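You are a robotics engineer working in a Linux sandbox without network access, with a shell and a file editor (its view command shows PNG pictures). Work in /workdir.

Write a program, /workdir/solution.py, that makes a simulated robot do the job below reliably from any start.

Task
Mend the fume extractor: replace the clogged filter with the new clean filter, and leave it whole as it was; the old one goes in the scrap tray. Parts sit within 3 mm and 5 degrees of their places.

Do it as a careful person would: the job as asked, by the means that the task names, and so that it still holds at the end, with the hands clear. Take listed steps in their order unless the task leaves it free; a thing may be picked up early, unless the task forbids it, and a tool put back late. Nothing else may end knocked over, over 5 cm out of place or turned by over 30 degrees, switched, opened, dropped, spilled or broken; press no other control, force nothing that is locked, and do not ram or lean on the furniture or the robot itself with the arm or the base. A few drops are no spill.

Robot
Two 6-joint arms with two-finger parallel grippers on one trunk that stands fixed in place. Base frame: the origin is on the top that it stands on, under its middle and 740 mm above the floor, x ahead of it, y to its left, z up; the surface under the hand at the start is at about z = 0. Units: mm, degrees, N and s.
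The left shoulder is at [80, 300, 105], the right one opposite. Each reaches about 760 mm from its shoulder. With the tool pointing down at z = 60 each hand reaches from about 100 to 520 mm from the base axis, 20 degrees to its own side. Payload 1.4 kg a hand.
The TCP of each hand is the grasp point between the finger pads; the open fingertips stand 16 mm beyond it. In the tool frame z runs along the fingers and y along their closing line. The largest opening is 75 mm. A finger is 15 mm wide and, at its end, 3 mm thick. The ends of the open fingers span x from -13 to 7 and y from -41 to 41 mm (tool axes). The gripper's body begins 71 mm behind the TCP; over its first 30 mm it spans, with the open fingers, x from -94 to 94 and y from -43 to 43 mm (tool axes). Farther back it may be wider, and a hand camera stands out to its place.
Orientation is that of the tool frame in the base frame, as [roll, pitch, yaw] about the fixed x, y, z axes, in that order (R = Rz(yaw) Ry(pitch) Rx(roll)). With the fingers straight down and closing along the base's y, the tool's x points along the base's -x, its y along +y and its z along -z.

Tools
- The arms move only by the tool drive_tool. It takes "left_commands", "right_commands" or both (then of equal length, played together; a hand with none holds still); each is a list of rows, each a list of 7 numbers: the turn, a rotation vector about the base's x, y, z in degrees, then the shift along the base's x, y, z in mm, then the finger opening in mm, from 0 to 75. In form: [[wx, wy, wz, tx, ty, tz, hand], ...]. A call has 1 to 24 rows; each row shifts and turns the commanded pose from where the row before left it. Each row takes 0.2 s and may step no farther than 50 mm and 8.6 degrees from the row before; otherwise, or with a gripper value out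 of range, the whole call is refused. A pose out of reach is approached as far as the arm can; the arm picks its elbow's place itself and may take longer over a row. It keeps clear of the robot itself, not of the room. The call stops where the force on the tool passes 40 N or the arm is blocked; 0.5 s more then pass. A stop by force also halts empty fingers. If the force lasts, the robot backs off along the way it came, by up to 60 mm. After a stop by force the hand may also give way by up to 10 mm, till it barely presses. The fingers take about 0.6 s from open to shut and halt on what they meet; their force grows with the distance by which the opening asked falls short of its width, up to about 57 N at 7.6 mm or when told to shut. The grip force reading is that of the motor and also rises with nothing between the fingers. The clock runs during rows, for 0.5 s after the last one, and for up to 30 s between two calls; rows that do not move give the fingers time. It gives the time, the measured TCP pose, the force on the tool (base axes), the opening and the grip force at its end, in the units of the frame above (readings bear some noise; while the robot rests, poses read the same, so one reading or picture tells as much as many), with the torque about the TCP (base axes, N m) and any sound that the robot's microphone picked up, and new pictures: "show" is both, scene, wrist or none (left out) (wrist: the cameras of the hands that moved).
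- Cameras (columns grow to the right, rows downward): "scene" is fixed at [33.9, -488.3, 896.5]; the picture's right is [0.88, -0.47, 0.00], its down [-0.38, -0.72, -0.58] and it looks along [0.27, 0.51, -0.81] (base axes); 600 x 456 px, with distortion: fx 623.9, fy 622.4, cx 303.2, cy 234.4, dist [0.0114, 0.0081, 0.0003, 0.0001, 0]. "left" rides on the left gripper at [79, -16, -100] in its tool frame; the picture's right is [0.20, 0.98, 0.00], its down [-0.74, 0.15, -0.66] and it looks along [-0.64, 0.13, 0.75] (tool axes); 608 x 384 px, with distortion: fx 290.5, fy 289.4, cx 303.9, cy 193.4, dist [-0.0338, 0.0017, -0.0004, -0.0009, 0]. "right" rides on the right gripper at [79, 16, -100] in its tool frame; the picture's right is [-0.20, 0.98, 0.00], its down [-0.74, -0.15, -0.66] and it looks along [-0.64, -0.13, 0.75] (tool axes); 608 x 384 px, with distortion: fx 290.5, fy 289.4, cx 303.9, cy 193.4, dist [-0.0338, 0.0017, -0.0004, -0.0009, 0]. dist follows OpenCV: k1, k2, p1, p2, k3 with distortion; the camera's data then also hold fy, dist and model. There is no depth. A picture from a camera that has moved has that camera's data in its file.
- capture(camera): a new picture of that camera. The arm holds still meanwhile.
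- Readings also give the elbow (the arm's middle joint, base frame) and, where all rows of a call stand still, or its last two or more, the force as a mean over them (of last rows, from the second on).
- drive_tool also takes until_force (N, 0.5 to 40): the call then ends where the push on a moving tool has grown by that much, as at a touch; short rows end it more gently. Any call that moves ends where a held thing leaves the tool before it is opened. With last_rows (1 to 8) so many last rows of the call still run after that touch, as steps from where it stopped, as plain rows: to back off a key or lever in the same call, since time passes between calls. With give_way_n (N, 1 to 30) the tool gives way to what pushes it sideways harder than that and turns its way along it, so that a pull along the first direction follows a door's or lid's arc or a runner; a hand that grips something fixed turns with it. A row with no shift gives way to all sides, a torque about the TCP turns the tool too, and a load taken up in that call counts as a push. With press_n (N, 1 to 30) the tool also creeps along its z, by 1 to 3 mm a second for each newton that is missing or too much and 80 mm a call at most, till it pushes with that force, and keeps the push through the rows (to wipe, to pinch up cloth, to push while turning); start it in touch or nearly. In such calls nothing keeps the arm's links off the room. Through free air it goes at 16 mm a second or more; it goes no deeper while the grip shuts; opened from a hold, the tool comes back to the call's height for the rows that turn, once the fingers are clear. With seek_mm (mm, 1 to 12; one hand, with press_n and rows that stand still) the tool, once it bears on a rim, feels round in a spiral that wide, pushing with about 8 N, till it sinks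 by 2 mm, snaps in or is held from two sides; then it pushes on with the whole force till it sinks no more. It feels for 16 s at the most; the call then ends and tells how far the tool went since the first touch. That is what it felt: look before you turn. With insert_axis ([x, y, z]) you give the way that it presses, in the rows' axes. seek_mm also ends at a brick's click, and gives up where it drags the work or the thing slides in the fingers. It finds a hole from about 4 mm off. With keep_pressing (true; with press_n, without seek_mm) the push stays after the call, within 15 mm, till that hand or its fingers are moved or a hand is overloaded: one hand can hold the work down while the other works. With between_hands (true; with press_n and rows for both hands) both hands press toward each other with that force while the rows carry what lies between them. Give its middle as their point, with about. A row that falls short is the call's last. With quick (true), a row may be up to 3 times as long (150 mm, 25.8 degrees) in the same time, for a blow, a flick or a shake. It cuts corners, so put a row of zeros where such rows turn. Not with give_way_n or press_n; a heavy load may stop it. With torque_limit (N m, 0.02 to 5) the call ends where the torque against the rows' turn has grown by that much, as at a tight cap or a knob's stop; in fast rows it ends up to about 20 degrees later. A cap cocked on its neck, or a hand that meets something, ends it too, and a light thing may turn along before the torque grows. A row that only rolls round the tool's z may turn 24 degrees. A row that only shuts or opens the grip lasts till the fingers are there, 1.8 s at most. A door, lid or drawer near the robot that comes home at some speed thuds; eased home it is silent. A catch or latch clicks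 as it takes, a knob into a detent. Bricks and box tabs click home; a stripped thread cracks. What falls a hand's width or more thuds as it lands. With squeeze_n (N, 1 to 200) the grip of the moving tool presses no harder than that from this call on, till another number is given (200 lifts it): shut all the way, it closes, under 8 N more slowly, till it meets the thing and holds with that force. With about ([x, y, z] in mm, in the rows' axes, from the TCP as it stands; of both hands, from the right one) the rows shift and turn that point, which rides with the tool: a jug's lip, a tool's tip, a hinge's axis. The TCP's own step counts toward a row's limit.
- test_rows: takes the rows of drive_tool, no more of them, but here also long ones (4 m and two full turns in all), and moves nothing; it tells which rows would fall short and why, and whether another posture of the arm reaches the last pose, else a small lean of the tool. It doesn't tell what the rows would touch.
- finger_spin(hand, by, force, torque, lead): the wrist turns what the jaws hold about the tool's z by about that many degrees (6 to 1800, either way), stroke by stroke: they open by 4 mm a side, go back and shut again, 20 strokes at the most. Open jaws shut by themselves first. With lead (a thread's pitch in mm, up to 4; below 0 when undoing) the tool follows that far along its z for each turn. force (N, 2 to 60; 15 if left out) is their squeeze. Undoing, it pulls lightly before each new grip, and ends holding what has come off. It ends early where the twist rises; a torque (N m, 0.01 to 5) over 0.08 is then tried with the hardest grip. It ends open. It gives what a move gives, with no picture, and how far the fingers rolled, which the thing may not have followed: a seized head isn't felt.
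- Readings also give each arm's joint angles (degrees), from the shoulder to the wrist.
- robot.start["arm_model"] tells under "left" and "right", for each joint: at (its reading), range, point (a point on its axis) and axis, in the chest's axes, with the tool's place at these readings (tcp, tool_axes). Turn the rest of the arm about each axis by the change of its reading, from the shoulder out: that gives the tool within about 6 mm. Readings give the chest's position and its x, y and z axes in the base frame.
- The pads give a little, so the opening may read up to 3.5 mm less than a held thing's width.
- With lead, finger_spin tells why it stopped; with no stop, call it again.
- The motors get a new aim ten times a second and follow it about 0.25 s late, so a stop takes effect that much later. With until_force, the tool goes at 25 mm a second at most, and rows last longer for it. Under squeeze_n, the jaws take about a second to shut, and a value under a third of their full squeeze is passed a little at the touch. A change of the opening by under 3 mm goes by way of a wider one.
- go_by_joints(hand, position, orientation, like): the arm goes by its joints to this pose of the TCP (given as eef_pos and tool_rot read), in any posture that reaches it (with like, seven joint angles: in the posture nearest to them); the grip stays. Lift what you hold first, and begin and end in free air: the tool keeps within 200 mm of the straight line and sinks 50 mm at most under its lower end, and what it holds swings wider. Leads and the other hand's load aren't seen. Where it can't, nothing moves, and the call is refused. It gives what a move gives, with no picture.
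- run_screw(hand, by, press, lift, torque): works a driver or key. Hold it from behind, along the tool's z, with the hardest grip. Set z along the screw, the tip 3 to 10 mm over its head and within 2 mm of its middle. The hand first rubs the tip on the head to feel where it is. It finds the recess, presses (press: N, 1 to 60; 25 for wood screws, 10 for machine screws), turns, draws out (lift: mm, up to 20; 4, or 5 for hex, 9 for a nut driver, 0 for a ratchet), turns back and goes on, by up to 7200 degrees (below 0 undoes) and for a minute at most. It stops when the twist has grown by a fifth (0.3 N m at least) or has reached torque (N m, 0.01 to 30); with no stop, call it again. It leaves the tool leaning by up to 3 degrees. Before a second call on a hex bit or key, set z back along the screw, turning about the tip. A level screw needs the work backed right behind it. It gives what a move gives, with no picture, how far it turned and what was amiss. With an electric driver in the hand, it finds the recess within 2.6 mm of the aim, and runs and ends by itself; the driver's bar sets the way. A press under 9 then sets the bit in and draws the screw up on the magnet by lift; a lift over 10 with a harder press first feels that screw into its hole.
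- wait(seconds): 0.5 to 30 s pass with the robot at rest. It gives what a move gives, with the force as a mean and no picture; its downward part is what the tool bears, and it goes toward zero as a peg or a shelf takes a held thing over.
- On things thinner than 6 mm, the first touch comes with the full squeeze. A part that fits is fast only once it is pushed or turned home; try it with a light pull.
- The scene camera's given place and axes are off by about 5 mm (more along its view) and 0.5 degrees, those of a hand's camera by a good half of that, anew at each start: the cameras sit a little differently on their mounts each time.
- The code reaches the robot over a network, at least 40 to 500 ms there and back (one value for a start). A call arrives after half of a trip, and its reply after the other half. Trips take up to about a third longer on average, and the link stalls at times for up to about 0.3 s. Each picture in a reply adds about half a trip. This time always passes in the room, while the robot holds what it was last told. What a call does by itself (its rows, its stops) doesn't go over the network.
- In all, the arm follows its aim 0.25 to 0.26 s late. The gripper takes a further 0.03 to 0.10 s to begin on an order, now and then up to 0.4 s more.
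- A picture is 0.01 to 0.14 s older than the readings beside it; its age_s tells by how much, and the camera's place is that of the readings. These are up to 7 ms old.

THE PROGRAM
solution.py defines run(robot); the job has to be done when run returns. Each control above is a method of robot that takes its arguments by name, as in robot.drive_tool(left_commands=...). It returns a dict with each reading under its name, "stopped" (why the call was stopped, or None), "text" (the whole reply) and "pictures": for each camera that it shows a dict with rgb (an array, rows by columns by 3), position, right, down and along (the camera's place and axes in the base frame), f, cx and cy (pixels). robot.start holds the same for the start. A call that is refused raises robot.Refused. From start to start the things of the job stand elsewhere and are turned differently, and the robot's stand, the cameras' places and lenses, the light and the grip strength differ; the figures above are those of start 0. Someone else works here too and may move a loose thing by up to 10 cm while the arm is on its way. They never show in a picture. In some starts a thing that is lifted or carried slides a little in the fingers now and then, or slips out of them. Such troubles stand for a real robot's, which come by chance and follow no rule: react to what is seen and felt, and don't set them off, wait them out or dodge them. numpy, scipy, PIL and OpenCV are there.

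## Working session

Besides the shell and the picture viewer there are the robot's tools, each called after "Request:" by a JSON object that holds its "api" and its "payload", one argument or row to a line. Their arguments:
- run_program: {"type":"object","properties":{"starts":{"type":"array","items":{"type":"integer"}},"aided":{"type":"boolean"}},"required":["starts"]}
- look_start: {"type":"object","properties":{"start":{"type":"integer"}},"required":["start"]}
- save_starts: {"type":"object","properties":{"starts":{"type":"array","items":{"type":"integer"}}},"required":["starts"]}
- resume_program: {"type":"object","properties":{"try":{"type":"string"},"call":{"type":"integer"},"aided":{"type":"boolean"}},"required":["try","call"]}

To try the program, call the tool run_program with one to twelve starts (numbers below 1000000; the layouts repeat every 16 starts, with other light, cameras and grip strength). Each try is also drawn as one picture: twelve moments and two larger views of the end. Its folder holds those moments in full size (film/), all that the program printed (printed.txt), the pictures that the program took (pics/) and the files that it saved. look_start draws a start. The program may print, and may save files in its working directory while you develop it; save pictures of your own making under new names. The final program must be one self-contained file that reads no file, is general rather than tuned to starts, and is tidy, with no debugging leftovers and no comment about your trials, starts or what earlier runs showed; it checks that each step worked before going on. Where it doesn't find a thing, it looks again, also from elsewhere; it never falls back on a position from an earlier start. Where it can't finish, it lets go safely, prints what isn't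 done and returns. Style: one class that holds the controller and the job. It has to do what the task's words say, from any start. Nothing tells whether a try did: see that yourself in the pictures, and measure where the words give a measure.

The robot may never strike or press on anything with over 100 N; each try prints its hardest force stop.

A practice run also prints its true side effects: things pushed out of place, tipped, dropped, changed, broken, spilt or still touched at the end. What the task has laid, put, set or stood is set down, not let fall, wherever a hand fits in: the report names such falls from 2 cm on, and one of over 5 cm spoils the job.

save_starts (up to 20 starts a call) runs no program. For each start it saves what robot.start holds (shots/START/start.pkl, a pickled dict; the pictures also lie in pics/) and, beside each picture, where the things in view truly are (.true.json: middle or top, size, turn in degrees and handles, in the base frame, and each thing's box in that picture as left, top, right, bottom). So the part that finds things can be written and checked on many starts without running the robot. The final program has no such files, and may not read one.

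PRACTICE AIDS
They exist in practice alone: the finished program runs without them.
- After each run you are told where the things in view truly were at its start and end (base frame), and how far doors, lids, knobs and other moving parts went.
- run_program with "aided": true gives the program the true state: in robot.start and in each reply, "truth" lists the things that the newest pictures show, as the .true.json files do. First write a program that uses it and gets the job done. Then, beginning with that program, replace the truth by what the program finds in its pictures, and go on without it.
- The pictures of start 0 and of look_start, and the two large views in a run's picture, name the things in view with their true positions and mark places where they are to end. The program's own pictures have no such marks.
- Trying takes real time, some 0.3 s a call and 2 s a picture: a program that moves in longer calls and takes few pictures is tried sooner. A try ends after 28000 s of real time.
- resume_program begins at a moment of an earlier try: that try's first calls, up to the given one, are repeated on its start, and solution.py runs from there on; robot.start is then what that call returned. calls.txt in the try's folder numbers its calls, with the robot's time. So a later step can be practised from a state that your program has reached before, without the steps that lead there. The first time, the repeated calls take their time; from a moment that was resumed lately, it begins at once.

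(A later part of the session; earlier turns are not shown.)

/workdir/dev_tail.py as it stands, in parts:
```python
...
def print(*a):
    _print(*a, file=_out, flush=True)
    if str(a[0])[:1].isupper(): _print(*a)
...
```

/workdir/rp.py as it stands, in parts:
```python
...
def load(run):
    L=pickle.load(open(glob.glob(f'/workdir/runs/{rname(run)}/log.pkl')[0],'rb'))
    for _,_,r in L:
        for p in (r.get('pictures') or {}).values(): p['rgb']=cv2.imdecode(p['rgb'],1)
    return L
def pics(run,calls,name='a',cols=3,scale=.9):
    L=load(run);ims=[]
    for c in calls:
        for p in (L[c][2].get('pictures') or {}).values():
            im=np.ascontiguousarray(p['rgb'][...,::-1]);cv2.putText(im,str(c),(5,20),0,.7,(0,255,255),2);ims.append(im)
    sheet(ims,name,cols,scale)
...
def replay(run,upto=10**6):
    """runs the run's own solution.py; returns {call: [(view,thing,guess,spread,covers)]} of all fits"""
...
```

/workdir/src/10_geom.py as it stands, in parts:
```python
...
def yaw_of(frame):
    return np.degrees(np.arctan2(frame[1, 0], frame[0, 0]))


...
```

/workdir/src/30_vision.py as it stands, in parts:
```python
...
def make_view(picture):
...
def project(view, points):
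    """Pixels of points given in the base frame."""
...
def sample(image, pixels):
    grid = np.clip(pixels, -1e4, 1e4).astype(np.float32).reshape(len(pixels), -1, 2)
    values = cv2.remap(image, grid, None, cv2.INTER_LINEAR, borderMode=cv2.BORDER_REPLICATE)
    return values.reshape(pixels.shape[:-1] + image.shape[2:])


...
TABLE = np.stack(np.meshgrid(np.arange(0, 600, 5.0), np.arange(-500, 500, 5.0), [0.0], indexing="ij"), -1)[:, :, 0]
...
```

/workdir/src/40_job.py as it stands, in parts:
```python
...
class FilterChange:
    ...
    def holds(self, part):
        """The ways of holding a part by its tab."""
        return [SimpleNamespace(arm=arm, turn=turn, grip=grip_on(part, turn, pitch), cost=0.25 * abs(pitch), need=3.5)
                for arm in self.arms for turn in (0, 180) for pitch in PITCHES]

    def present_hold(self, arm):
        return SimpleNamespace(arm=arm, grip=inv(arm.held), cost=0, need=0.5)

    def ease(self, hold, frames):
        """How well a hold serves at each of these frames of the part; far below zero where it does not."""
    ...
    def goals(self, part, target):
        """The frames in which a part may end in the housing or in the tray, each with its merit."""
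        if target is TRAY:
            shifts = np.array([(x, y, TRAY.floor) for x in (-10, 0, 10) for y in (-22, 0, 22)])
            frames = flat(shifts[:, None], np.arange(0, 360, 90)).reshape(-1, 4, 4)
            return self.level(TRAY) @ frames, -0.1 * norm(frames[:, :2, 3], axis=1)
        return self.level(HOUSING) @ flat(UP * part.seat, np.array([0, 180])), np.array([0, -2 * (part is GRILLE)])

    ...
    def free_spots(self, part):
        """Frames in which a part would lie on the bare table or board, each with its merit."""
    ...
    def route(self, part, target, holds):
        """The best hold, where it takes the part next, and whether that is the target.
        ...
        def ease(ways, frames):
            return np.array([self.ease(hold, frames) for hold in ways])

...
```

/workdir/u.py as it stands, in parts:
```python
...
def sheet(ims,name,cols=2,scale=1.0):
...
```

Request:
{"api": "run_program", "payload": {
  "starts": [0,1,4,6,7,8],
  "aided": true
}}

```text
start 0: the program ran to its end; ended at 224 s after 133 calls; force stops 0; side effects: none; picture: runs/008_start0/film.png
truly, at the start (base frame, mm): fume extractor middle [255.0, -29.0, 46.0], turned -53.0 degrees; clean filter middle [452.0, 73.0, 17.0], turned -29.0 degrees; intake grille middle [255.0, -29.0, 100.0], turned -53.0 degrees; clogged filter middle [255.0, -29.0, 67.0], turned -53.0 degrees; scrap top [387.0, -239.0, 4.0], turned -96.0 degrees; blue parts board middle [359.0, 285.0, 5.0], turned -98.0 degrees; scrap tray middle [387.0, -239.0, 14.0], turned -96.0 degrees; orange t-shirt middle [514.0, -559.0, 39.0], its own corners (two of the hem, then the upper outer ends) [[490.0, -499.0, 5.0], [537.0, -550.0, 5.0], [504.0, -667.0, 5.0], [475.0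, -584.0, 5.0]], the middle of its top edge [493.0, -575.0, 81.0], 17% lying open; washing basket middle [422.0, -578.0, 43.0], turned -90.0 degrees; green t-shirt middle [307.0, -588.0, 39.0], its own corners (two of the hem, then the upper outer ends) [[388.0, -593.0, 6.0], [312.0, -611.0, 5.0], [291.0, -490.0, 5.0], [368.0, -661.0, 7.0]], the middle of its top edge [215.0, -535.0, 6.0], 17% lying open; blue plug middle [319.0, 590.0, 6.0], turned 90.0 degrees; red plug middle [277.0, 602.0, 6.0], turned 90.0 degrees; extractor leaflet middle [638.0, -12.0, 133.0], turned -89.0 degrees; white plug middle [151.0, 619.0, 6.0], turned 90.0 degrees
truly, at the end (base frame, mm): fume extractor middle [255.0, -29.0, 46.0], turned -53.0 degrees; clean filter middle [256.0, -28.0, 67.0], turned -53.0 degrees; intake grille middle [255.0, -29.0, 100.0], turned -143.0 degrees; clogged filter middle [384.0, -239.0, 21.0], turned -96.0 degrees; scrap top [387.0, -239.0, 4.0], turned -96.0 degrees; blue parts board middle [359.0, 285.0, 5.0], turned -98.0 degrees; scrap tray middle [387.0, -239.0, 14.0], turned -96.0 degrees; green t-shirt middle [307.0, -588.0, 39.0], its own corners (two of the hem, then the upper outer ends) [[388.0, -593.0, 6.0], [312.0, -611.0, 5.0], [291.0, -490.0, 5.0], [368.0, -661.0, 7.0]], the middle of its top edge [215.0, -535.0, 6.0], 17% lying open; blue plug middle [319.0, 590.0, 6.0], turned 90.0 degrees; green plug middle [193.0, 595.0, 6.0], turned 90.0 degrees; red plug middle [277.0, 602.0, 6.0], turned 90.0 degrees; orange plug middle [235.0, 630.0, 6.0], turned 90.0 degrees; washing basket middle [422.0, -578.0, 43.0], turned -90.0 degrees; white plug middle [151.0, 619.0, 6.0], turned 90.0 degrees; orange t-shirt middle [514.0, -559.0,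 39.0], its own corners (two of the hem, then the upper outer ends) [[490.0, -499.0, 5.0], [537.0, -550.0, 5.0], [504.0, -667.0, 5.0], [475.0, -584.0, 5.0]], the middle of its top edge [493.0, -575.0, 81.0], 17% lying open
Trying again: the extractor has moved.
The filter is changed.

start 1: the program ran to its end; ended at 105 s after 74 calls; force stops 0; side effects: none; picture: runs/008_start1/film.png
truly, at the start (base frame, mm): fume extractor middle [342.0, -13.0, 46.0], turned -131.0 degrees; clean filter middle [264.0, 223.0, 22.0], turned -44.0 degrees; intake grille middle [342.0, -13.0, 100.0], turned -131.0 degrees; clogged filter middle [342.0, -13.0, 67.0], turned -131.0 degrees; scrap top [265.0, -298.0, 4.0], turned -109.0 degrees; blue parts board middle [319.0, 216.0, 5.0], turned -89.0 degrees; scrap tray middle [265.0, -298.0, 14.0], turned -109.0 degrees; blue plug middle [269.0, 540.0, 6.0], turned 90.0 degrees; extractor leaflet middle [593.0, -43.0, 133.0], turned -91.0 degrees; red plug middle [227.0, 552.0, 6.0], turned 90.0 degrees; orange t-shirt middle [464.0, -609.0, 39.0], its own corners (two of the hem, then the upper outer ends) [[440.0, -549.0, 5.0], [487.0, -600.0, 5.0], [454.0, -717.0, 5.0], [425.0, -634.0, 5.0]], the middle of its top edge [443.0, -625.0, 81.0], 17% lying open; washing basket middle [372.0, -628.0, 43.0], turned -90.0 degrees; orange plug middle [185.0, 580.0, 6.0], turned 90.0 degrees; green plug middle [143.0, 545.0, 6.0], turned 90.0 degrees; green t-shirt middle [257.0, -638.0, 39.0], its own corners (two of the hem, then the upper outer ends) [[338.0, -643.0, 6.0], [262.0, -661.0, 5.0], [241.0, -540.0, 5.0], [318.0, -711.0, 7.0]], the middle of its top edge [165.0, -585.0, 6.0], 17% lying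 open; white plug middle [101.0, 569.0, 6.0], turned 90.0 degrees
truly, at the end (base frame, mm): fume extractor middle [342.0, -13.0, 46.0], turned -131.0 degrees; clean filter middle [235.0, 340.0, 22.0], turned 3.0 degrees; intake grille middle [140.0, -108.0, 14.0], turned -120.0 degrees; clogged filter middle [265.0, -297.0, 21.0], turned 71.0 degrees; scrap top [265.0, -298.0, 4.0], turned -109.0 degrees; scrap tray middle [265.0, -298.0, 14.0], turned -109.0 degrees; blue parts board middle [319.0, 216.0, 5.0], turned -89.0 degrees; blue plug middle [269.0, 540.0, 6.0], turned 90.0 degrees; red plug middle [227.0, 552.0, 6.0], turned 90.0 degrees; green plug middle [143.0, 545.0, 6.0], turned 90.0 degrees; orange plug middle [185.0, 580.0, 6.0], turned 90.0 degrees; white plug middle [101.0, 569.0, 6.0], turned 90.0 degrees; green t-shirt middle [257.0, -638.0, 39.0], its own corners (two of the hem, then the upper outer ends) [[338.0, -643.0, 6.0], [262.0, -661.0, 5.0], [241.0, -540.0, 5.0], [318.0, -711.0, 7.0]], the middle of its top edge [165.0, -585.0, 6.0], 17% lying open; washing basket middle [372.0, -628.0, 43.0], turned -90.0 degrees; orange t-shirt middle [464.0, -609.0, 39.0], its own corners (two of the hem, then the upper outer ends) [[440.0, -549.0, 5.0], [487.0, -600.0, 5.0], [454.0, -717.0, 5.0], [425.0, -634.0, 5.0]], the middle of its top edge [443.0, -625.0, 81.0], 17% lying open; extractor leaflet middle [593.0, -43.0, 133.0], turned -91.0 degrees
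Trying again: there is no way to take the clean filter on.
Trying again: there is no way to take the clean filter on.
Trying again: there is no way to take the clean filter on.
Trying again: there is no way to take the clean filter on.
Trying again: there is no way to take the clean filter on.
Trying again: there is no way to take the clean filter on.
Trying again: there is no way to take the clean filter on.
Trying again: there is no way to take the clean filter on.
Trying again: there is no way to take the clean filter on.
Trying again: there is no way to take the clean filter on.
Not done: fit the clean filter; put the grille back; take the hands clear (the clean filter slipped out of the fingers)

start 4: the program ran to its end; ended at 209 s after 123 calls; force stops 0; side effects: none; picture: runs/008_start4/film.png
truly, at the start (base frame, mm): fume extractor middle [319.0, 18.0, 46.0], turned -107.0 degrees; clean filter middle [267.0, 249.0, 22.0], turned -21.0 degrees; intake grille middle [319.0, 18.0, 100.0], turned -107.0 degrees; clogged filter middle [319.0, 18.0, 67.0], turned -107.0 degrees; scrap top [368.0, -218.0, 4.0], turned -93.0 degrees; scrap tray middle [368.0, -218.0, 14.0], turned -93.0 degrees; blue parts board middle [306.0, 232.0, 5.0], turned -101.0 degrees; orange t-shirt middle [464.0, -559.0, 39.0], its own corners (two of the hem, then the upper outer ends) [[440.0, -499.0, 5.0], [487.0, -550.0, 5.0], [454.0, -667.0, 5.0], [425.0, -584.0, 5.0]], the middle of its top edge [443.0, -575.0, 81.0], 17% lying open; washing basket middle [372.0, -578.0, 43.0], turned -90.0 degrees; extractor leaflet middle [591.0, 34.0, 133.0], turned -89.0 degrees; green t-shirt middle [257.0, -588.0, 39.0], its own corners (two of the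 hem, then the upper outer ends) [[338.0, -593.0, 6.0], [262.0, -611.0, 5.0], [241.0, -490.0, 5.0], [318.0, -661.0, 7.0]], the middle of its top edge [165.0, -535.0, 6.0], 17% lying open; blue plug middle [269.0, 590.0, 6.0], turned 90.0 degrees; red plug middle [227.0, 602.0, 6.0], turned 90.0 degrees; green plug middle [143.0, 595.0, 6.0], turned 90.0 degrees; orange plug middle [185.0, 630.0, 6.0], turned 90.0 degrees
truly, at the end (base frame, mm): fume extractor middle [319.0, 18.0, 46.0], turned -107.0 degrees; clean filter middle [319.0, 18.0, 67.0], turned -107.0 degrees; intake grille middle [319.0, 18.0, 100.0], turned -107.0 degrees; clogged filter middle [365.0, -222.0, 21.0], turned -92.0 degrees; scrap top [367.0, -218.0, 4.0], turned -93.0 degrees; blue parts board middle [306.0, 232.0, 5.0], turned -101.0 degrees; scrap tray middle [367.0, -218.0, 14.0], turned -93.0 degrees; green t-shirt middle [257.0, -588.0, 39.0], its own corners (two of the hem, then the upper outer ends) [[338.0, -593.0, 6.0], [262.0, -611.0, 5.0], [241.0, -490.0, 5.0], [318.0, -661.0, 7.0]], the middle of its top edge [165.0, -535.0, 6.0], 17% lying open; blue plug middle [269.0, 590.0, 6.0], turned 90.0 degrees; red plug middle [227.0, 602.0, 6.0], turned 90.0 degrees; washing basket middle [372.0, -578.0, 43.0], turned -90.0 degrees; green plug middle [143.0, 595.0, 6.0], turned 90.0 degrees; orange plug middle [185.0, 630.0, 6.0], turned 90.0 degrees; orange t-shirt middle [464.0, -559.0, 39.0], its own corners (two of the hem, then the upper outer ends) [[440.0, -499.0, 5.0], [487.0, -550.0, 5.0], [454.0, -667.0, 5.0], [425.0, -584.0, 5.0]], the middle of its top edge [443.0, -575.0, 81.0], 17% lying open; white plug middle [101.0, 619.0, 6.0], turned 90.0 degrees
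Trying again: the clogged filter slipped out of the fingers.
The filter is changed.

start 6: the program ran to its end; ended at 193 s after 105 calls; force stops 0; side effects: none; picture: runs/008_start6/film.png
truly, at the start (base frame, mm): fume extractor middle [301.0, -102.0, 46.0], turned -100.0 degrees; clean filter middle [277.0, 243.0, 22.0], turned -3.0 degrees; intake grille middle [301.0, -102.0, 100.0], turned -100.0 degrees; clogged filter middle [301.0, -102.0, 67.0], turned -100.0 degrees; scrap top [283.0, -306.0, 4.0], turned -74.0 degrees; blue parts board middle [315.0, 258.0, 5.0], turned -88.0 degrees; scrap tray middle [283.0, -306.0, 14.0], turned -74.0 degrees; extractor leaflet middle [591.0, -35.0, 133.0], turned -92.0 degrees; orange t-shirt middle [464.0, -609.0, 39.0], its own corners (two of the hem, then the upper outer ends) [[440.0, -549.0, 5.0], [487.0, -600.0, 5.0], [454.0, -717.0, 5.0], [425.0, -634.0, 5.0]], the middle of its top edge [443.0, -625.0, 81.0], 17% lying open; washing basket middle [372.0, -628.0, 43.0], turned -90.0 degrees; green t-shirt middle [257.0, -638.0, 39.0], its own corners (two of the hem, then the upper outer ends) [[338.0, -643.0, 6.0], [262.0, -661.0, 5.0], [241.0, -540.0, 5.0], [318.0, -711.0, 7.0]], the middle of its top edge [165.0, -585.0, 6.0], 17% lying open
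truly, at the end (base frame, mm): fume extractor middle [301.0, -102.0, 46.0], turned -100.0 degrees; clean filter middle [301.0, -102.0, 67.0], turned -100.0 degrees; intake grille middle [301.0, -102.0, 100.0], turned -100.0 degrees; clogged filter middle [278.0, -310.0, 21.0], turned -74.0 degrees; scrap top [283.0, -306.0, 4.0], turned -74.0 degrees; scrap tray middle [283.0, -306.0, 14.0], turned -74.0 degrees; blue parts board middle [315.0, 258.0, 5.0], turned -88.0 degrees; green t-shirt middle [257.0, -638.0, 39.0], its own corners (two of the hem, then the upper outer ends) [[338.0, -643.0, 6.0], [262.0, -661.0, 5.0], [241.0, -540.0, 5.0], [318.0, -711.0, 7.0]], the middle of its top edge [165.0, -585.0, 6.0], 17% lying open; washing basket middle [372.0, -628.0, 43.0], turned -90.0 degrees; orange t-shirt middle [464.0, -609.0, 39.0], its own corners (two of the hem, then the upper outer ends) [[440.0, -549.0, 5.0], [487.0, -600.0, 5.0], [454.0, -717.0, 5.0], [425.0, -634.0, 5.0]], the middle of its top edge [443.0, -625.0, 81.0], 17% lying open
The filter is changed.

start 7: the program ran to its end; ended at 179 s after 107 calls; force stops 0; side effects: none; picture: runs/008_start7/film.png
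truly, at the start (base frame, mm): fume extractor middle [293.0, -83.0, 46.0], turned -67.0 degrees; clean filter middle [284.0, 280.0, 22.0], turned -113.0 degrees; intake grille middle [293.0, -83.0, 100.0], turned -67.0 degrees; clogged filter middle [293.0, -83.0, 67.0], turned -67.0 degrees; scrap top [367.0, -323.0, 4.0], turned -68.0 degrees; scrap tray middle [367.0, -323.0, 14.0], turned -68.0 degrees; blue parts board middle [350.0, 252.0, 5.0], turned -113.0 degrees; blue plug middle [319.0, 540.0, 6.0], turned 90.0 degrees; red plug middle [277.0, 552.0, 6.0], turned 90.0 degrees; extractor leaflet middle [629.0, -91.0, 133.0], turned -90.0 degrees; green plug middle [193.0, 545.0, 6.0], turned 90.0 degrees; orange t-shirt middle [514.0, -609.0, 39.0], its own corners (two of the hem, then the upper outer ends) [[490.0, -549.0, 5.0], [537.0, -600.0, 5.0], [504.0, -717.0, 5.0], [475.0, -634.0, 5.0]], the middle of its top edge [493.0, -625.0, 81.0], 17% lying open; orange plug middle [235.0, 580.0, 6.0], turned 90.0 degrees; washing basket middle [422.0, -628.0, 43.0], turned -90.0 degrees; green t-shirt middle [307.0, -638.0, 39.0], its own corners (two of the hem, then the upper outer ends) [[388.0, -643.0, 6.0], [312.0, -661.0, 5.0], [291.0, -540.0, 5.0], [368.0, -711.0, 7.0]], the middle of its top edge [215.0, -585.0, 6.0], 17% lying open; white plug middle [151.0, 569.0, 6.0], turned 90.0 degrees
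truly, at the end (base frame, mm): fume extractor middle [293.0, -83.0, 46.0], turned -67.0 degrees; clean filter middle [294.0, -83.0, 67.0], turned 113.0 degrees; intake grille middle [293.0, -83.0, 100.0], turned -157.0 degrees; clogged filter middle [365.0, -323.0, 21.0], turned 111.0 degrees; scrap top [367.0, -323.0, 4.0], turned -68.0 degrees; scrap tray middle [367.0, -323.0, 14.0], turned -68.0 degrees; blue parts board middle [350.0, 252.0, 5.0], turned -113.0 degrees; green plug middle [193.0, 545.0, 6.0], turned 90.0 degrees; red plug middle [277.0, 552.0, 6.0], turned 90.0 degrees; blue plug middle [319.0, 540.0, 6.0], turned 90.0 degrees; orange plug middle [235.0, 580.0, 6.0], turned 90.0 degrees; white plug middle [151.0, 569.0, 6.0], turned 90.0 degrees; green t-shirt middle [307.0, -638.0, 39.0], its own corners (two of the hem, then the upper outer ends) [[388.0, -643.0, 6.0], [312.0, -661.0, 5.0], [291.0, -540.0, 5.0], [368.0, -711.0, 7.0]], the middle of its top edge [215.0, -585.0, 6.0], 17% lying open; washing basket middle [422.0, -628.0, 43.0], turned -90.0 degrees; orange t-shirt middle [514.0, -609.0, 39.0], its own corners (two of the hem, then the upper outer ends) [[490.0, -549.0, 5.0], [537.0, -600.0, 5.0], [504.0, -717.0, 5.0], [475.0, -634.0, 5.0]], the middle of its top edge [493.0, -625.0, 81.0], 17% lying open
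Trying again: the extractor has moved.
The filter is changed.

start 8: the program ran to its end; ended at 123 s after 81 calls; force stops 0; side effects: none; picture: runs/008_start8/film.png
truly, at the start (base frame, mm): fume extractor middle [259.0, 29.0, 46.0], turned -59.0 degrees; clean filter middle [258.0, 252.0, 22.0], turned 3.0 degrees; intake grille middle [259.0, 29.0, 100.0], turned -59.0 degrees; clogged filter middle [259.0, 29.0, 67.0], turned -59.0 degrees; scrap top [280.0, -223.0, 4.0], turned -116.0 degrees; blue parts board middle [294.0, 276.0, 5.0], turned -89.0 degrees; scrap tray middle [280.0, -223.0, 14.0], turned -116.0 degrees; orange t-shirt middle [464.0, -509.0, 39.0], its own corners (two of the hem, then the upper outer ends) [[440.0, -449.0, 5.0], [487.0, -500.0, 5.0], [454.0, -617.0, 5.0], [425.0, -534.0, 5.0]], the middle of its top edge [443.0, -525.0, 81.0], 17% lying open; washing basket middle [372.0, -528.0, 43.0], turned -90.0 degrees; extractor leaflet middle [576.0, 71.0, 133.0], turned -94.0 degrees; green t-shirt middle [257.0, -538.0, 39.0], its own corners (two of the hem, then the upper outer ends) [[338.0, -543.0, 6.0], [262.0, -561.0, 5.0], [241.0, -440.0, 5.0], [318.0, -611.0, 7.0]], the middle of its top edge [165.0, -485.0, 6.0], 17% lying open; blue plug middle [269.0, 640.0, 6.0], turned 90.0 degrees
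truly, at the end (base frame, mm): fume extractor middle [259.0, 29.0, 46.0], turned -59.0 degrees; clean filter middle [258.0, 252.0, 22.0], turned 3.0 degrees; intake grille middle [107.0, 100.0, 14.0], turned -33.0 degrees; clogged filter middle [259.0, 29.0, 67.0], turned -59.0 degrees; scrap top [280.0, -223.0, 4.0], turned -116.0 degrees; blue parts board middle [294.0, 276.0, 5.0], turned -89.0 degrees; scrap tray middle [280.0, -223.0, 14.0], turned -116.0 degrees; green t-shirt middle [257.0, -538.0, 39.0], its own corners (two of the hem, then the upper outer ends) [[338.0, -543.0, 6.0], [262.0, -561.0, 5.0], [241.0, -440.0, 5.0], [318.0, -611.0, 7.0]], the middle of its top edge [165.0, -485.0, 6.0], 17% lying open; washing basket middle [372.0, -528.0, 43.0], turned -90.0 degrees; orange t-shirt middle [464.0, -509.0, 39.0], its own corners (two of the hem, then the upper outer ends) [[440.0, -449.0, 5.0], [487.0, -500.0, 5.0], [454.0, -617.0, 5.0], [425.0, -534.0, 5.0]], the middle of its top edge [443.0, -525.0, 81.0], 17% lying open; blue plug middle [269.0, 640.0, 6.0], turned 90.0 degrees; extractor leaflet middle [576.0, 71.0, 133.0], turned -94.0 degrees
Trying again: something lies under the grille.
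Trying again: there is no way to take the grille on.
Trying again: something lies under the grille.
Trying again: there is no way to take the grille on.
Trying again: something lies under the grille.
Trying again: there is no way to take the grille on.
Trying again: something lies under the grille.
Trying again: there is no way to take the grille on.
Trying again: something lies under the grille.
Trying again: there is no way to take the grille on.
Not done: take the grille off; put the clogged filter in the scrap tray; fit the clean filter; put the grille back
```

```bash
cd /workdir && sed -n '/route clean/,$p' runs/008_start1/dev.txt | cut -c1-170 | head -40; echo ------; cut -c1-200 runs/008_start8/dev.txt | head -36; echo -----; grep -n -B6 -A4 "has moved" runs/008_start0/dev.txt runs/008_start7/dev.txt | cut -c19-190
```

```text
#47 t70 route clean filter left pitch 16 value 0.6 goal [335.2 -14.8  50. ] -130 True
  #51 t82 clean f s0.91 n136 at [258.2 224.5   4.7] tilt 2.4 yaw 136.6 | tip [42.4 11.4 70.2]
  cal left [ 0.   0.   0.  -1.8  1.5  0.1] z 3.3 tilt 0.1 [ 6.5  3.2 -1.7]
#52 t82 route clean filter left pitch 0 value -3.8 goal [ 86.5 117.6   0. ] 150 False
  #54 t85 clean f s0.90 n158 at [272.5 225.3   2.7] tilt 0.4 yaw 136.6 | tip [ 0.5  0.2 29.5]
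  #56 t87 clean f s0.89 n156 at [272.2 225.2   2.6] tilt 0.4 yaw 136.6 | tip [-0.3  0.4 10.8]
  #58 t88 clean f s0.87 n153 at [272.1 225.2   2.6] tilt 0.4 yaw 136.5 | tip [-0.  -0.1  1.4]
#59 t90 shut 9.0 51.3
Trying again: there is no way to take the clean filter on.
Trying again: there is no way to take the clean filter on.
Trying again: there is no way to take the clean filter on.
Trying again: there is no way to take the clean filter on.
Trying again: there is no way to take the clean filter on.
Trying again: there is no way to take the clean filter on.
Trying again: there is no way to take the clean filter on.
Trying again: there is no way to take the clean filter on.
Trying again: there is no way to take the clean filter on.
Trying again: there is no way to take the clean filter on.
   #74 stopped in row 12 (left hand): the held thing left the tool ['heard: thud'] [-0.8, 0.5, -0.8]
Not done: fit the clean filter; put the grille back; take the hands clear (the clean filter slipped out of the fingers)
------
#6 t6 found extractor [262.   23.6   1.1] 120/0 scrap tray [ 281.1 -227.2    1.8] -116/0 clean filter [261.  247.5   3.9] 2/0
#7 t6 route grille left pitch 0 value -0.9 goal [110.  90.   0.] 150 True
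  #9 t13 extract s0.79 n450 at [258.2  23.1   1.7] tilt 1.1 yaw 123.6
  cal left [ 0.   0.1  0.2  0.6  0.6 -0. ] z 0.1 tilt 0.0 [-1.3  0.7  0.1]
  scene shift [-4.2  6.   0. ]
#10 t13 route grille left pitch 0 value 0.3 goal [105.8  96.    0. ] 150 True
  #12 t16 grille s0.79 n387 at [255.5  29.2  86.6] tilt 0.2 yaw 123.5 | tip [-0.1 -1.6 29.1]
  #14 t18 grille s0.77 n370 at [255.5  29.1  86.6] tilt 0.3 yaw 123.6 | tip [-2.7 -0.5 13.7]
  #16 t19 grille s0.76 n355 at [255.4  28.8  86.9] tilt 0.4 yaw 123.6 | tip [ 0.4 -0.2  1.3]
#17 t21 shut 11.0 58.4
   #18 None ['heard: pop'] [-0.2, 0.1, -0.9]
#20 t22 route grille left pitch 0 value -2.5 goal [105.8  96.    0. ] 150 True
   #24 stopped in row 3 (left hand): touch  [-1.1, 0.5, -0.3]
   #25 stopped in row 3 (left hand): touch  [-0.6, 0.7, 0.0]
   #26 stopped in row 3 (left hand): touch  [-0.2, 1.2, -0.3]
Trying again: something lies under the grille.
Trying again: there is no way to take the grille on.
#30 t38 route grille left pitch 0 value -2.6 goal [105.8  96.    0. ] 150 True
   #34 stopped in row 3 (left hand): touch  [0.0, 1.2, -0.7]
   #35 stopped in row 3 (left hand): touch  [-0.8, 0.2, 0.0]
   #36 stopped in row 3 (left hand): touch  [-0.8, -1.2, -0.4]
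Trying again: something lies under the grille.
Trying again: there is no way to take the grille on.
#40 t54 route grille left pitch 0 value -2.6 goal [105.8  96.    0. ] 150 True
   #44 stopped in row 3 (left hand): touch  [0.3, -1.0, 0.5]
   #45 stopped in row 3 (left hand): touch  [0.0, 0.2, 0.8]
   #46 stopped in row 3 (left hand): touch  [0.1, 0.3, 0.1]
Trying again: something lies under the grille.
Trying again: there is no way to take the grille on.
#50 t70 route grille left pitch 0 value -2.6 goal [105.8  96.    0. ] 150 True
   #54 stopped in row 2 (left hand): touch  [0.3, -0.4, 0.7]
   #55 stopped in row 3 (left hand): touch  [0.0, 0.4, 0.3]
   #56 stopped in row 3 (left hand): touch  [-0.2, -0.4, 0.4]
Trying again: something lies under the grille.
Trying again: there is no way to take the grille on.
#60 t86 route grille left pitch 0 value -2.6 goal [105.8  96.    0. ] 150 True
-----
v.txt-61-  #88 t144 grille s0.70 n266 at [127.8 119.    2.7] tilt 0.2 yaw -150.2 | tip [-0.2  2.   1.5]
v.txt-62-#89 t146 shut 11.0 57.3
v.txt-63-#91 t148 route grille right pitch 0 value 10.5 goal [258.  -26.2  86. ] 127 True
v.txt-64-   held changed  -0.1   0.2  -4.4   0.3   0.8  -0.1
v.txt-65-  #93 t153 extract s0.83 n127 at [273.3 -27.8   1.2] tilt 1.5 yaw 38.5 | part  41.4   9.1 108.4  -0.4  -0.8  -1.7
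v.txt-66-  cal right [ 0.  -0.  -0.3 -2.2 -0.6  0. ] z 0.5 tilt 0.6 [13.7 -1.9  0.5]
v.txt:67:Trying again: the extractor has moved.
v.txt-68-#94 t153 route grille right pitch 1 value 3.3 goal [125.8 116.8   0. ] -150 False
v.txt-69-   #98 stopped in row 7 (right hand): touch  [-0.1, -2.4, 0.3]
v.txt-70-#98 t164 let go 124.0 114.9   4.6  -0.3  -0.3 -150.0
v.txt-71-  #101 t167 grille s0.69 n314 at [124.  116.    2.4] tilt 0.7 yaw -149.9 | tip [-0.7 -1.  51.4]

v.txt-58-  #83 t139 grille s0.75 n270 at [166.3  47.6   3. ] tilt 0.6 yaw 29.7 | tip [ 2.2  1.6 12.5]
v.txt-59-  #85 t141 grille s0.71 n260 at [166.4  47.8   3.1] tilt 0.7 yaw 29.7 | tip [ 1.1 -0.2  2.1]
v.txt-60-#86 t143 shut 11.2 54.0
v.txt-61-#88 t145 route grille right pitch 0 value 10.5 goal [310.2 -82.8  86. ] 114 True
v.txt-62-  #90 t150 extract s0.94 n103 at [294.5 -84.7   1.6] tilt 0.4 yaw -157.7 | part  34.7   5.3 114.8   0.3  -0.0   1.6
v.txt-63-  cal right [0.  0.1 0.2 0.1 1.7 0. ] z 1.1 tilt 0.2 [ 2.8 -1.5  1.1]
v.txt:64:Trying again: the extractor has moved.
v.txt-65-#90 t150 route grille right pitch -0 value 8.5 goal [296.1 -84.4  86. ] 22 True
v.txt-66-   held changed   0.2  -0.0  -3.9   0.5  -2.8   0.1
v.txt-67-  #92 t156 extract s0.79 n145 at [296.2 -84.6  -0.1] tilt 0.7 yaw -157.8 | part  -1.6 -48.7 113.3   0.1   2.7   0.8
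v.txt-68-  cal right [0.  0.1 0.2 0.3 2.  0. ] z 0.0 tilt 0.3 [ 3.1 -3.9  0. ]
```

```bash
cd /workdir && cat > t18.py <<'E'
from rp import *
ims=[]
for run,upto in eval(sys.argv[1]):
    F,c=replay(run,upto);L=load(run)
    k=max(k for k in range(upto) if 'scene' in (L[k][2].get('pictures') or {}))
    v=make_view(L[k][2]['pictures']['scene'])
    top=sample(v.rgb,project(v,TABLE))[...,::-1].copy()
    m=top//3
    for b,col in zip(c.bare.values(),((0,120,0),(120,0,0))):m[b]=top[b]*.5+np.array(col)
    ims+=[cv2.resize(x[::-1,::-1],None,fx=3,fy=3,interpolation=0) for x in(top,m)]
sheet(ims,'a',2,1)
E
python t18.py "[((8,1),53),((8,8),8)]"; python - <<'E'
from rp import *
L=load((8,8))
for k in range(21,28):
    n,a,r=L[k]
    if n!='capture':print(k,np.sum(a['left_commands'],0)[:6],r['left_eef_pos'],r['left_tool_rot'],r['left_joint angles'],r['text'][:300] if k in(21,23,24) else '')
pics((8,8),[22,28],'b',2,1)
E
```

```text
21 [  -0.5    0.6   26.5 -150.9   67.4  -53.1] [102.0, 94.1, 82.5] [-178.6, 0.6, 150.0] [70.2, -7.1, 0.0, 120.9, 64.8, 89.3, 40.2] time_s: 26.3
left_eef_pos: [102.0, 94.1, 82.5]
left_tool_rot: [-178.6, 0.6, 150.0]
left_wrist_force: [-0.2, 1.1, 0.6]
left_mean force: [0.35, 0.0, 0.27]
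left_ft_torque: [0.02, 0.0, 0.0]
left_opening: 11.0
left_grasp_force: 57.8
left_joint angles: [70.2, -7.1, 0.0, 120.9, 64.8, 89.3, 40.2]
left_elbow
23 [  0.3   0.5  -0.    1.6  -0.8 -39.8] [103.5, 92.7, 46.1] [-178.7, 0.4, 150.2] [69.9, -4.4, 0.0, 127.0, 56.2, 89.2, 40.0] time_s: 28.2
left_eef_pos: [103.5, 92.7, 46.1]
left_tool_rot: [-178.7, 0.4, 150.2]
left_wrist_force: [-2.1, 0.8, 4.7]
left_mean force: [-1.9, 0.62, 5.89]
left_ft_torque: [-0.3, -0.57, 0.06]
left_opening: 11.0
left_grasp_force: 58.6
left_joint angles: [69.9, -4.4, 0.0, 127.0, 56.2, 89.2, 40.0]
left_e
24 [  0.1   0.4  -0.2   0.2   0.4 -41.4] [103.2, 93.0, 46.4] [-178.8, 0.3, 150.2] [69.9, -4.4, 0.0, 127.0, 56.4, 89.2, 40.0] time_s: 29.4
left_eef_pos: [103.2, 93.0, 46.4]
left_tool_rot: [-178.8, 0.3, 150.2]
left_wrist_force: [-1.1, 0.5, -0.3]
left_ft_torque: [0.05, -0.03, -0.03]
left_opening: 11.0
left_grasp_force: 58.4
left_joint angles: [69.9, -4.4, 0.0, 127.0, 56.4, 89.2, 40.0]
left_elbow: [60.0, 300.1, 368.1]
right_e
25 [ -0.    0.4  -0.2   0.5   0.1 -41.7] [103.2, 93.1, 46.5] [-178.7, 0.3, 150.0] [69.8, -4.4, 0.0, 127.0, 56.4, 89.2, 39.8] 
26 [  0.    0.3  -0.    0.5  -0.  -41.8] [103.1, 93.2, 46.6] [-178.8, 0.1, 149.9] [69.8, -4.2, 0.0, 126.8, 56.6, 89.2, 39.8] 
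27 [-0.  -0.   0.  -0.   0.1 25. ] [102.7, 93.7, 68.8] [-179.0, -0.6, 149.8] [69.7, -5.1, 0.0, 122.5, 62.4, 88.8, 39.5] 
```

View /workdir/v/a.png

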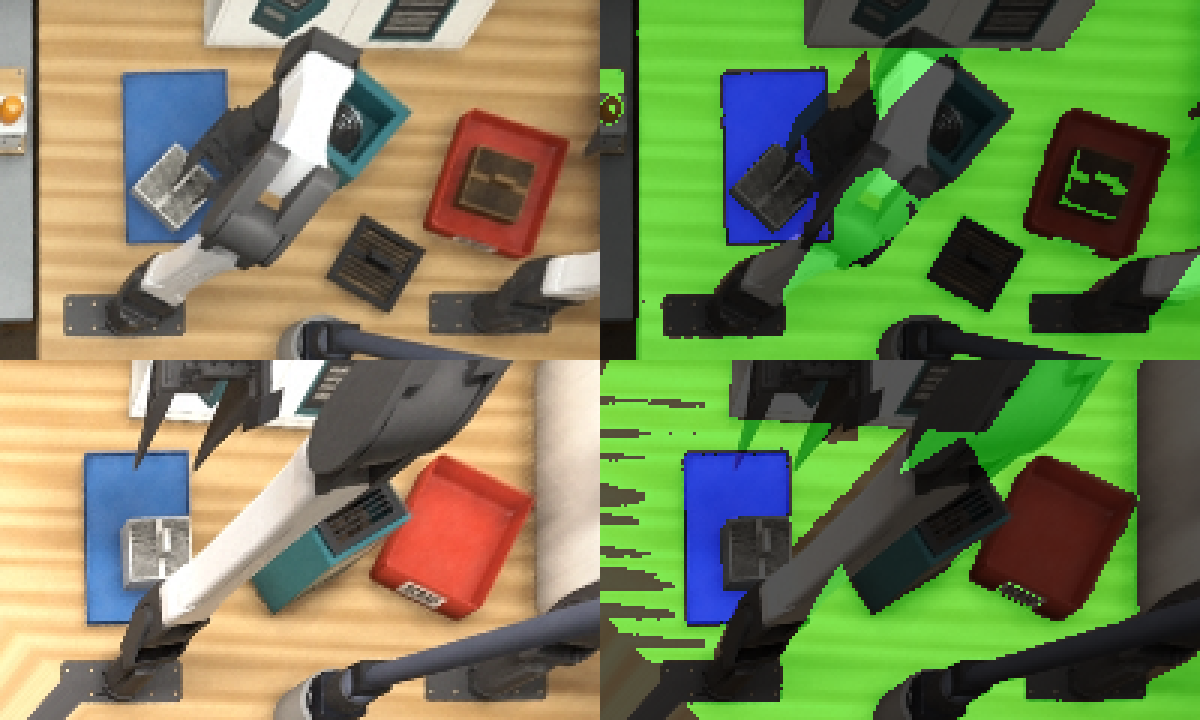

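View /workdir/v/b.png

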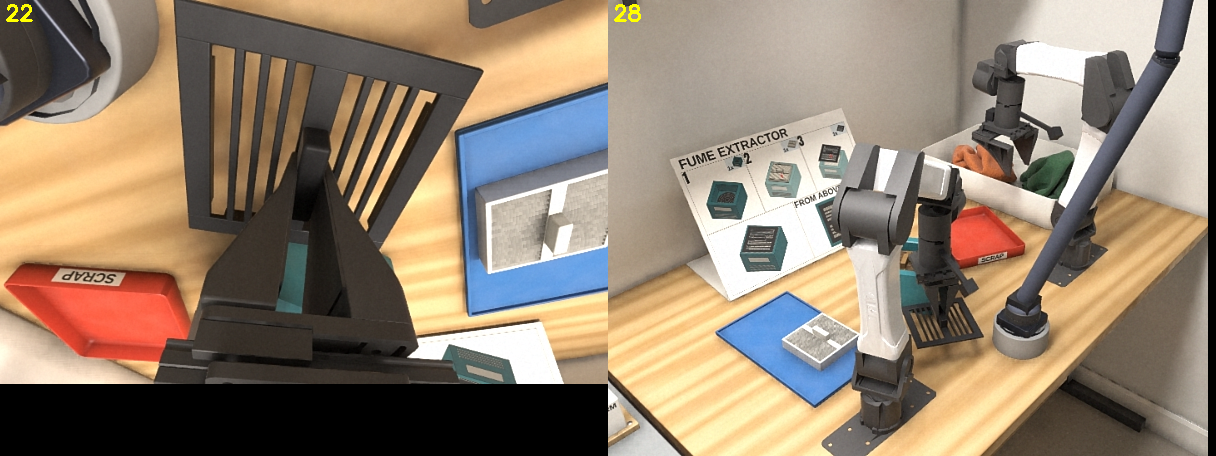

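```bash
cd /workdir && python - <<'E'
from rp import *
F,c=replay((8,1),62)
G=c.route.__func__.__globals__
part=G['CLEAN'];arm=c.arms[0]
print(c.scene_shift,{k:(v[:3,3].round(),round(yaw_of(v))) for k,v in c.place.items()},[a.offset for a in c.arms])
spots,space=c.free_spots(part)
e=c.ease(c.present_hold(arm),spots)
later=c.holds(part);goals,merit=c.goals(part,G['HOUSING'])
A=np.array([c.ease(h,spots) for h in later]);B=np.array([(c.ease(h,goals)+merit).max() for h in later])
print(len(spots),[(h.arm.hand,h.turn,round(h.cost*4),b.round(1)) for h,b in zip(later,B) if b>-50])
on=np.minimum(A,B[:,None]).max(0)
print((e>-50).sum(),(on>-50).sum(),((e>-50)&(on>-50)).sum())
print(np.unique(spots[on>-50][:,:2,3].round(),axis=0).tolist())
print(np.unique(spots[e>-50][:,:2,3].round(),axis=0).tolist()[:60])
E
```

```text
[-23.5  12.6   0. ] {'extractor': (array([335., -15.,   1.]), -130), 'clogged filter': (array([ 251., -302.,    3.]), 71), 'grille': (array([ 133., -106.,    1.]), -120), 'scrap tray': (array([ 253., -301.,    1.]), 72), 'clean filter': (array([272., 225.,   3.]), 137)} [array([ 0. ,  0. ,  0. , -1.8,  1.5,  0.1]), array([0. , 0.1, 0.3, 2.4, 1.2, 0. ])]
124 [('right', 0, 8, np.float64(8.0)), ('right', 0, 16, np.float64(6.0)), ('right', 0, 24, np.float64(4.0)), ('right', 180, 8, np.float64(8.0)), ('right', 180, 16, np.float64(6.0)), ('right', 180, 24, np.float64(4.0))]
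93 0 0
[]
[[207.0, 388.0], [222.0, 373.0], [222.0, 388.0], [237.0, 373.0], [237.0, 388.0], [252.0, 373.0], [252.0, 388.0], [267.0, 373.0], [267.0, 388.0], [282.0, 373.0], [282.0, 388.0], [297.0, 373.0], [297.0, 388.0], [312.0, 373.0], [312.0, 388.0], [327.0, 373.0], [327.0, 388.0], [342.0, 373.0], [342.0, 388.0], [357.0, 373.0], [357.0, 388.0], [372.0, 373.0], [372.0, 388.0], [387.0, 373.0], [387.0, 388.0], [402.0, 373.0], [402.0, 388.0], [417.0, 373.0], [417.0, 388.0], [432.0, 373.0], [432.0, 388.0]]
```

```bash
cd /workdir && cat > t22.py <<'E'
from rp import *
ims=[]
for upto in (47,52,62):
    F,c=replay((8,1),upto+1)
    b=list(c.bare.values());im=np.zeros(b[0].shape+(3,),np.uint8);im[b[0]]=(0,160,0);im[b[1]]=(200,0,0)
    sp,_=c.free_spots(c.route.__func__.__globals__['CLEAN'])
    for p in sp[:,:2,3]-c.scene_shift[:2]: im[int(round(p[0]/5)),int(round(p[1]/5+100))]=255
    ims.append(cv2.resize(im[::-1,::-1],None,fx=3,fy=3,interpolation=0))
sheet(ims,'a',3,1)
E
python t22.py
```

```text
(no output)
```

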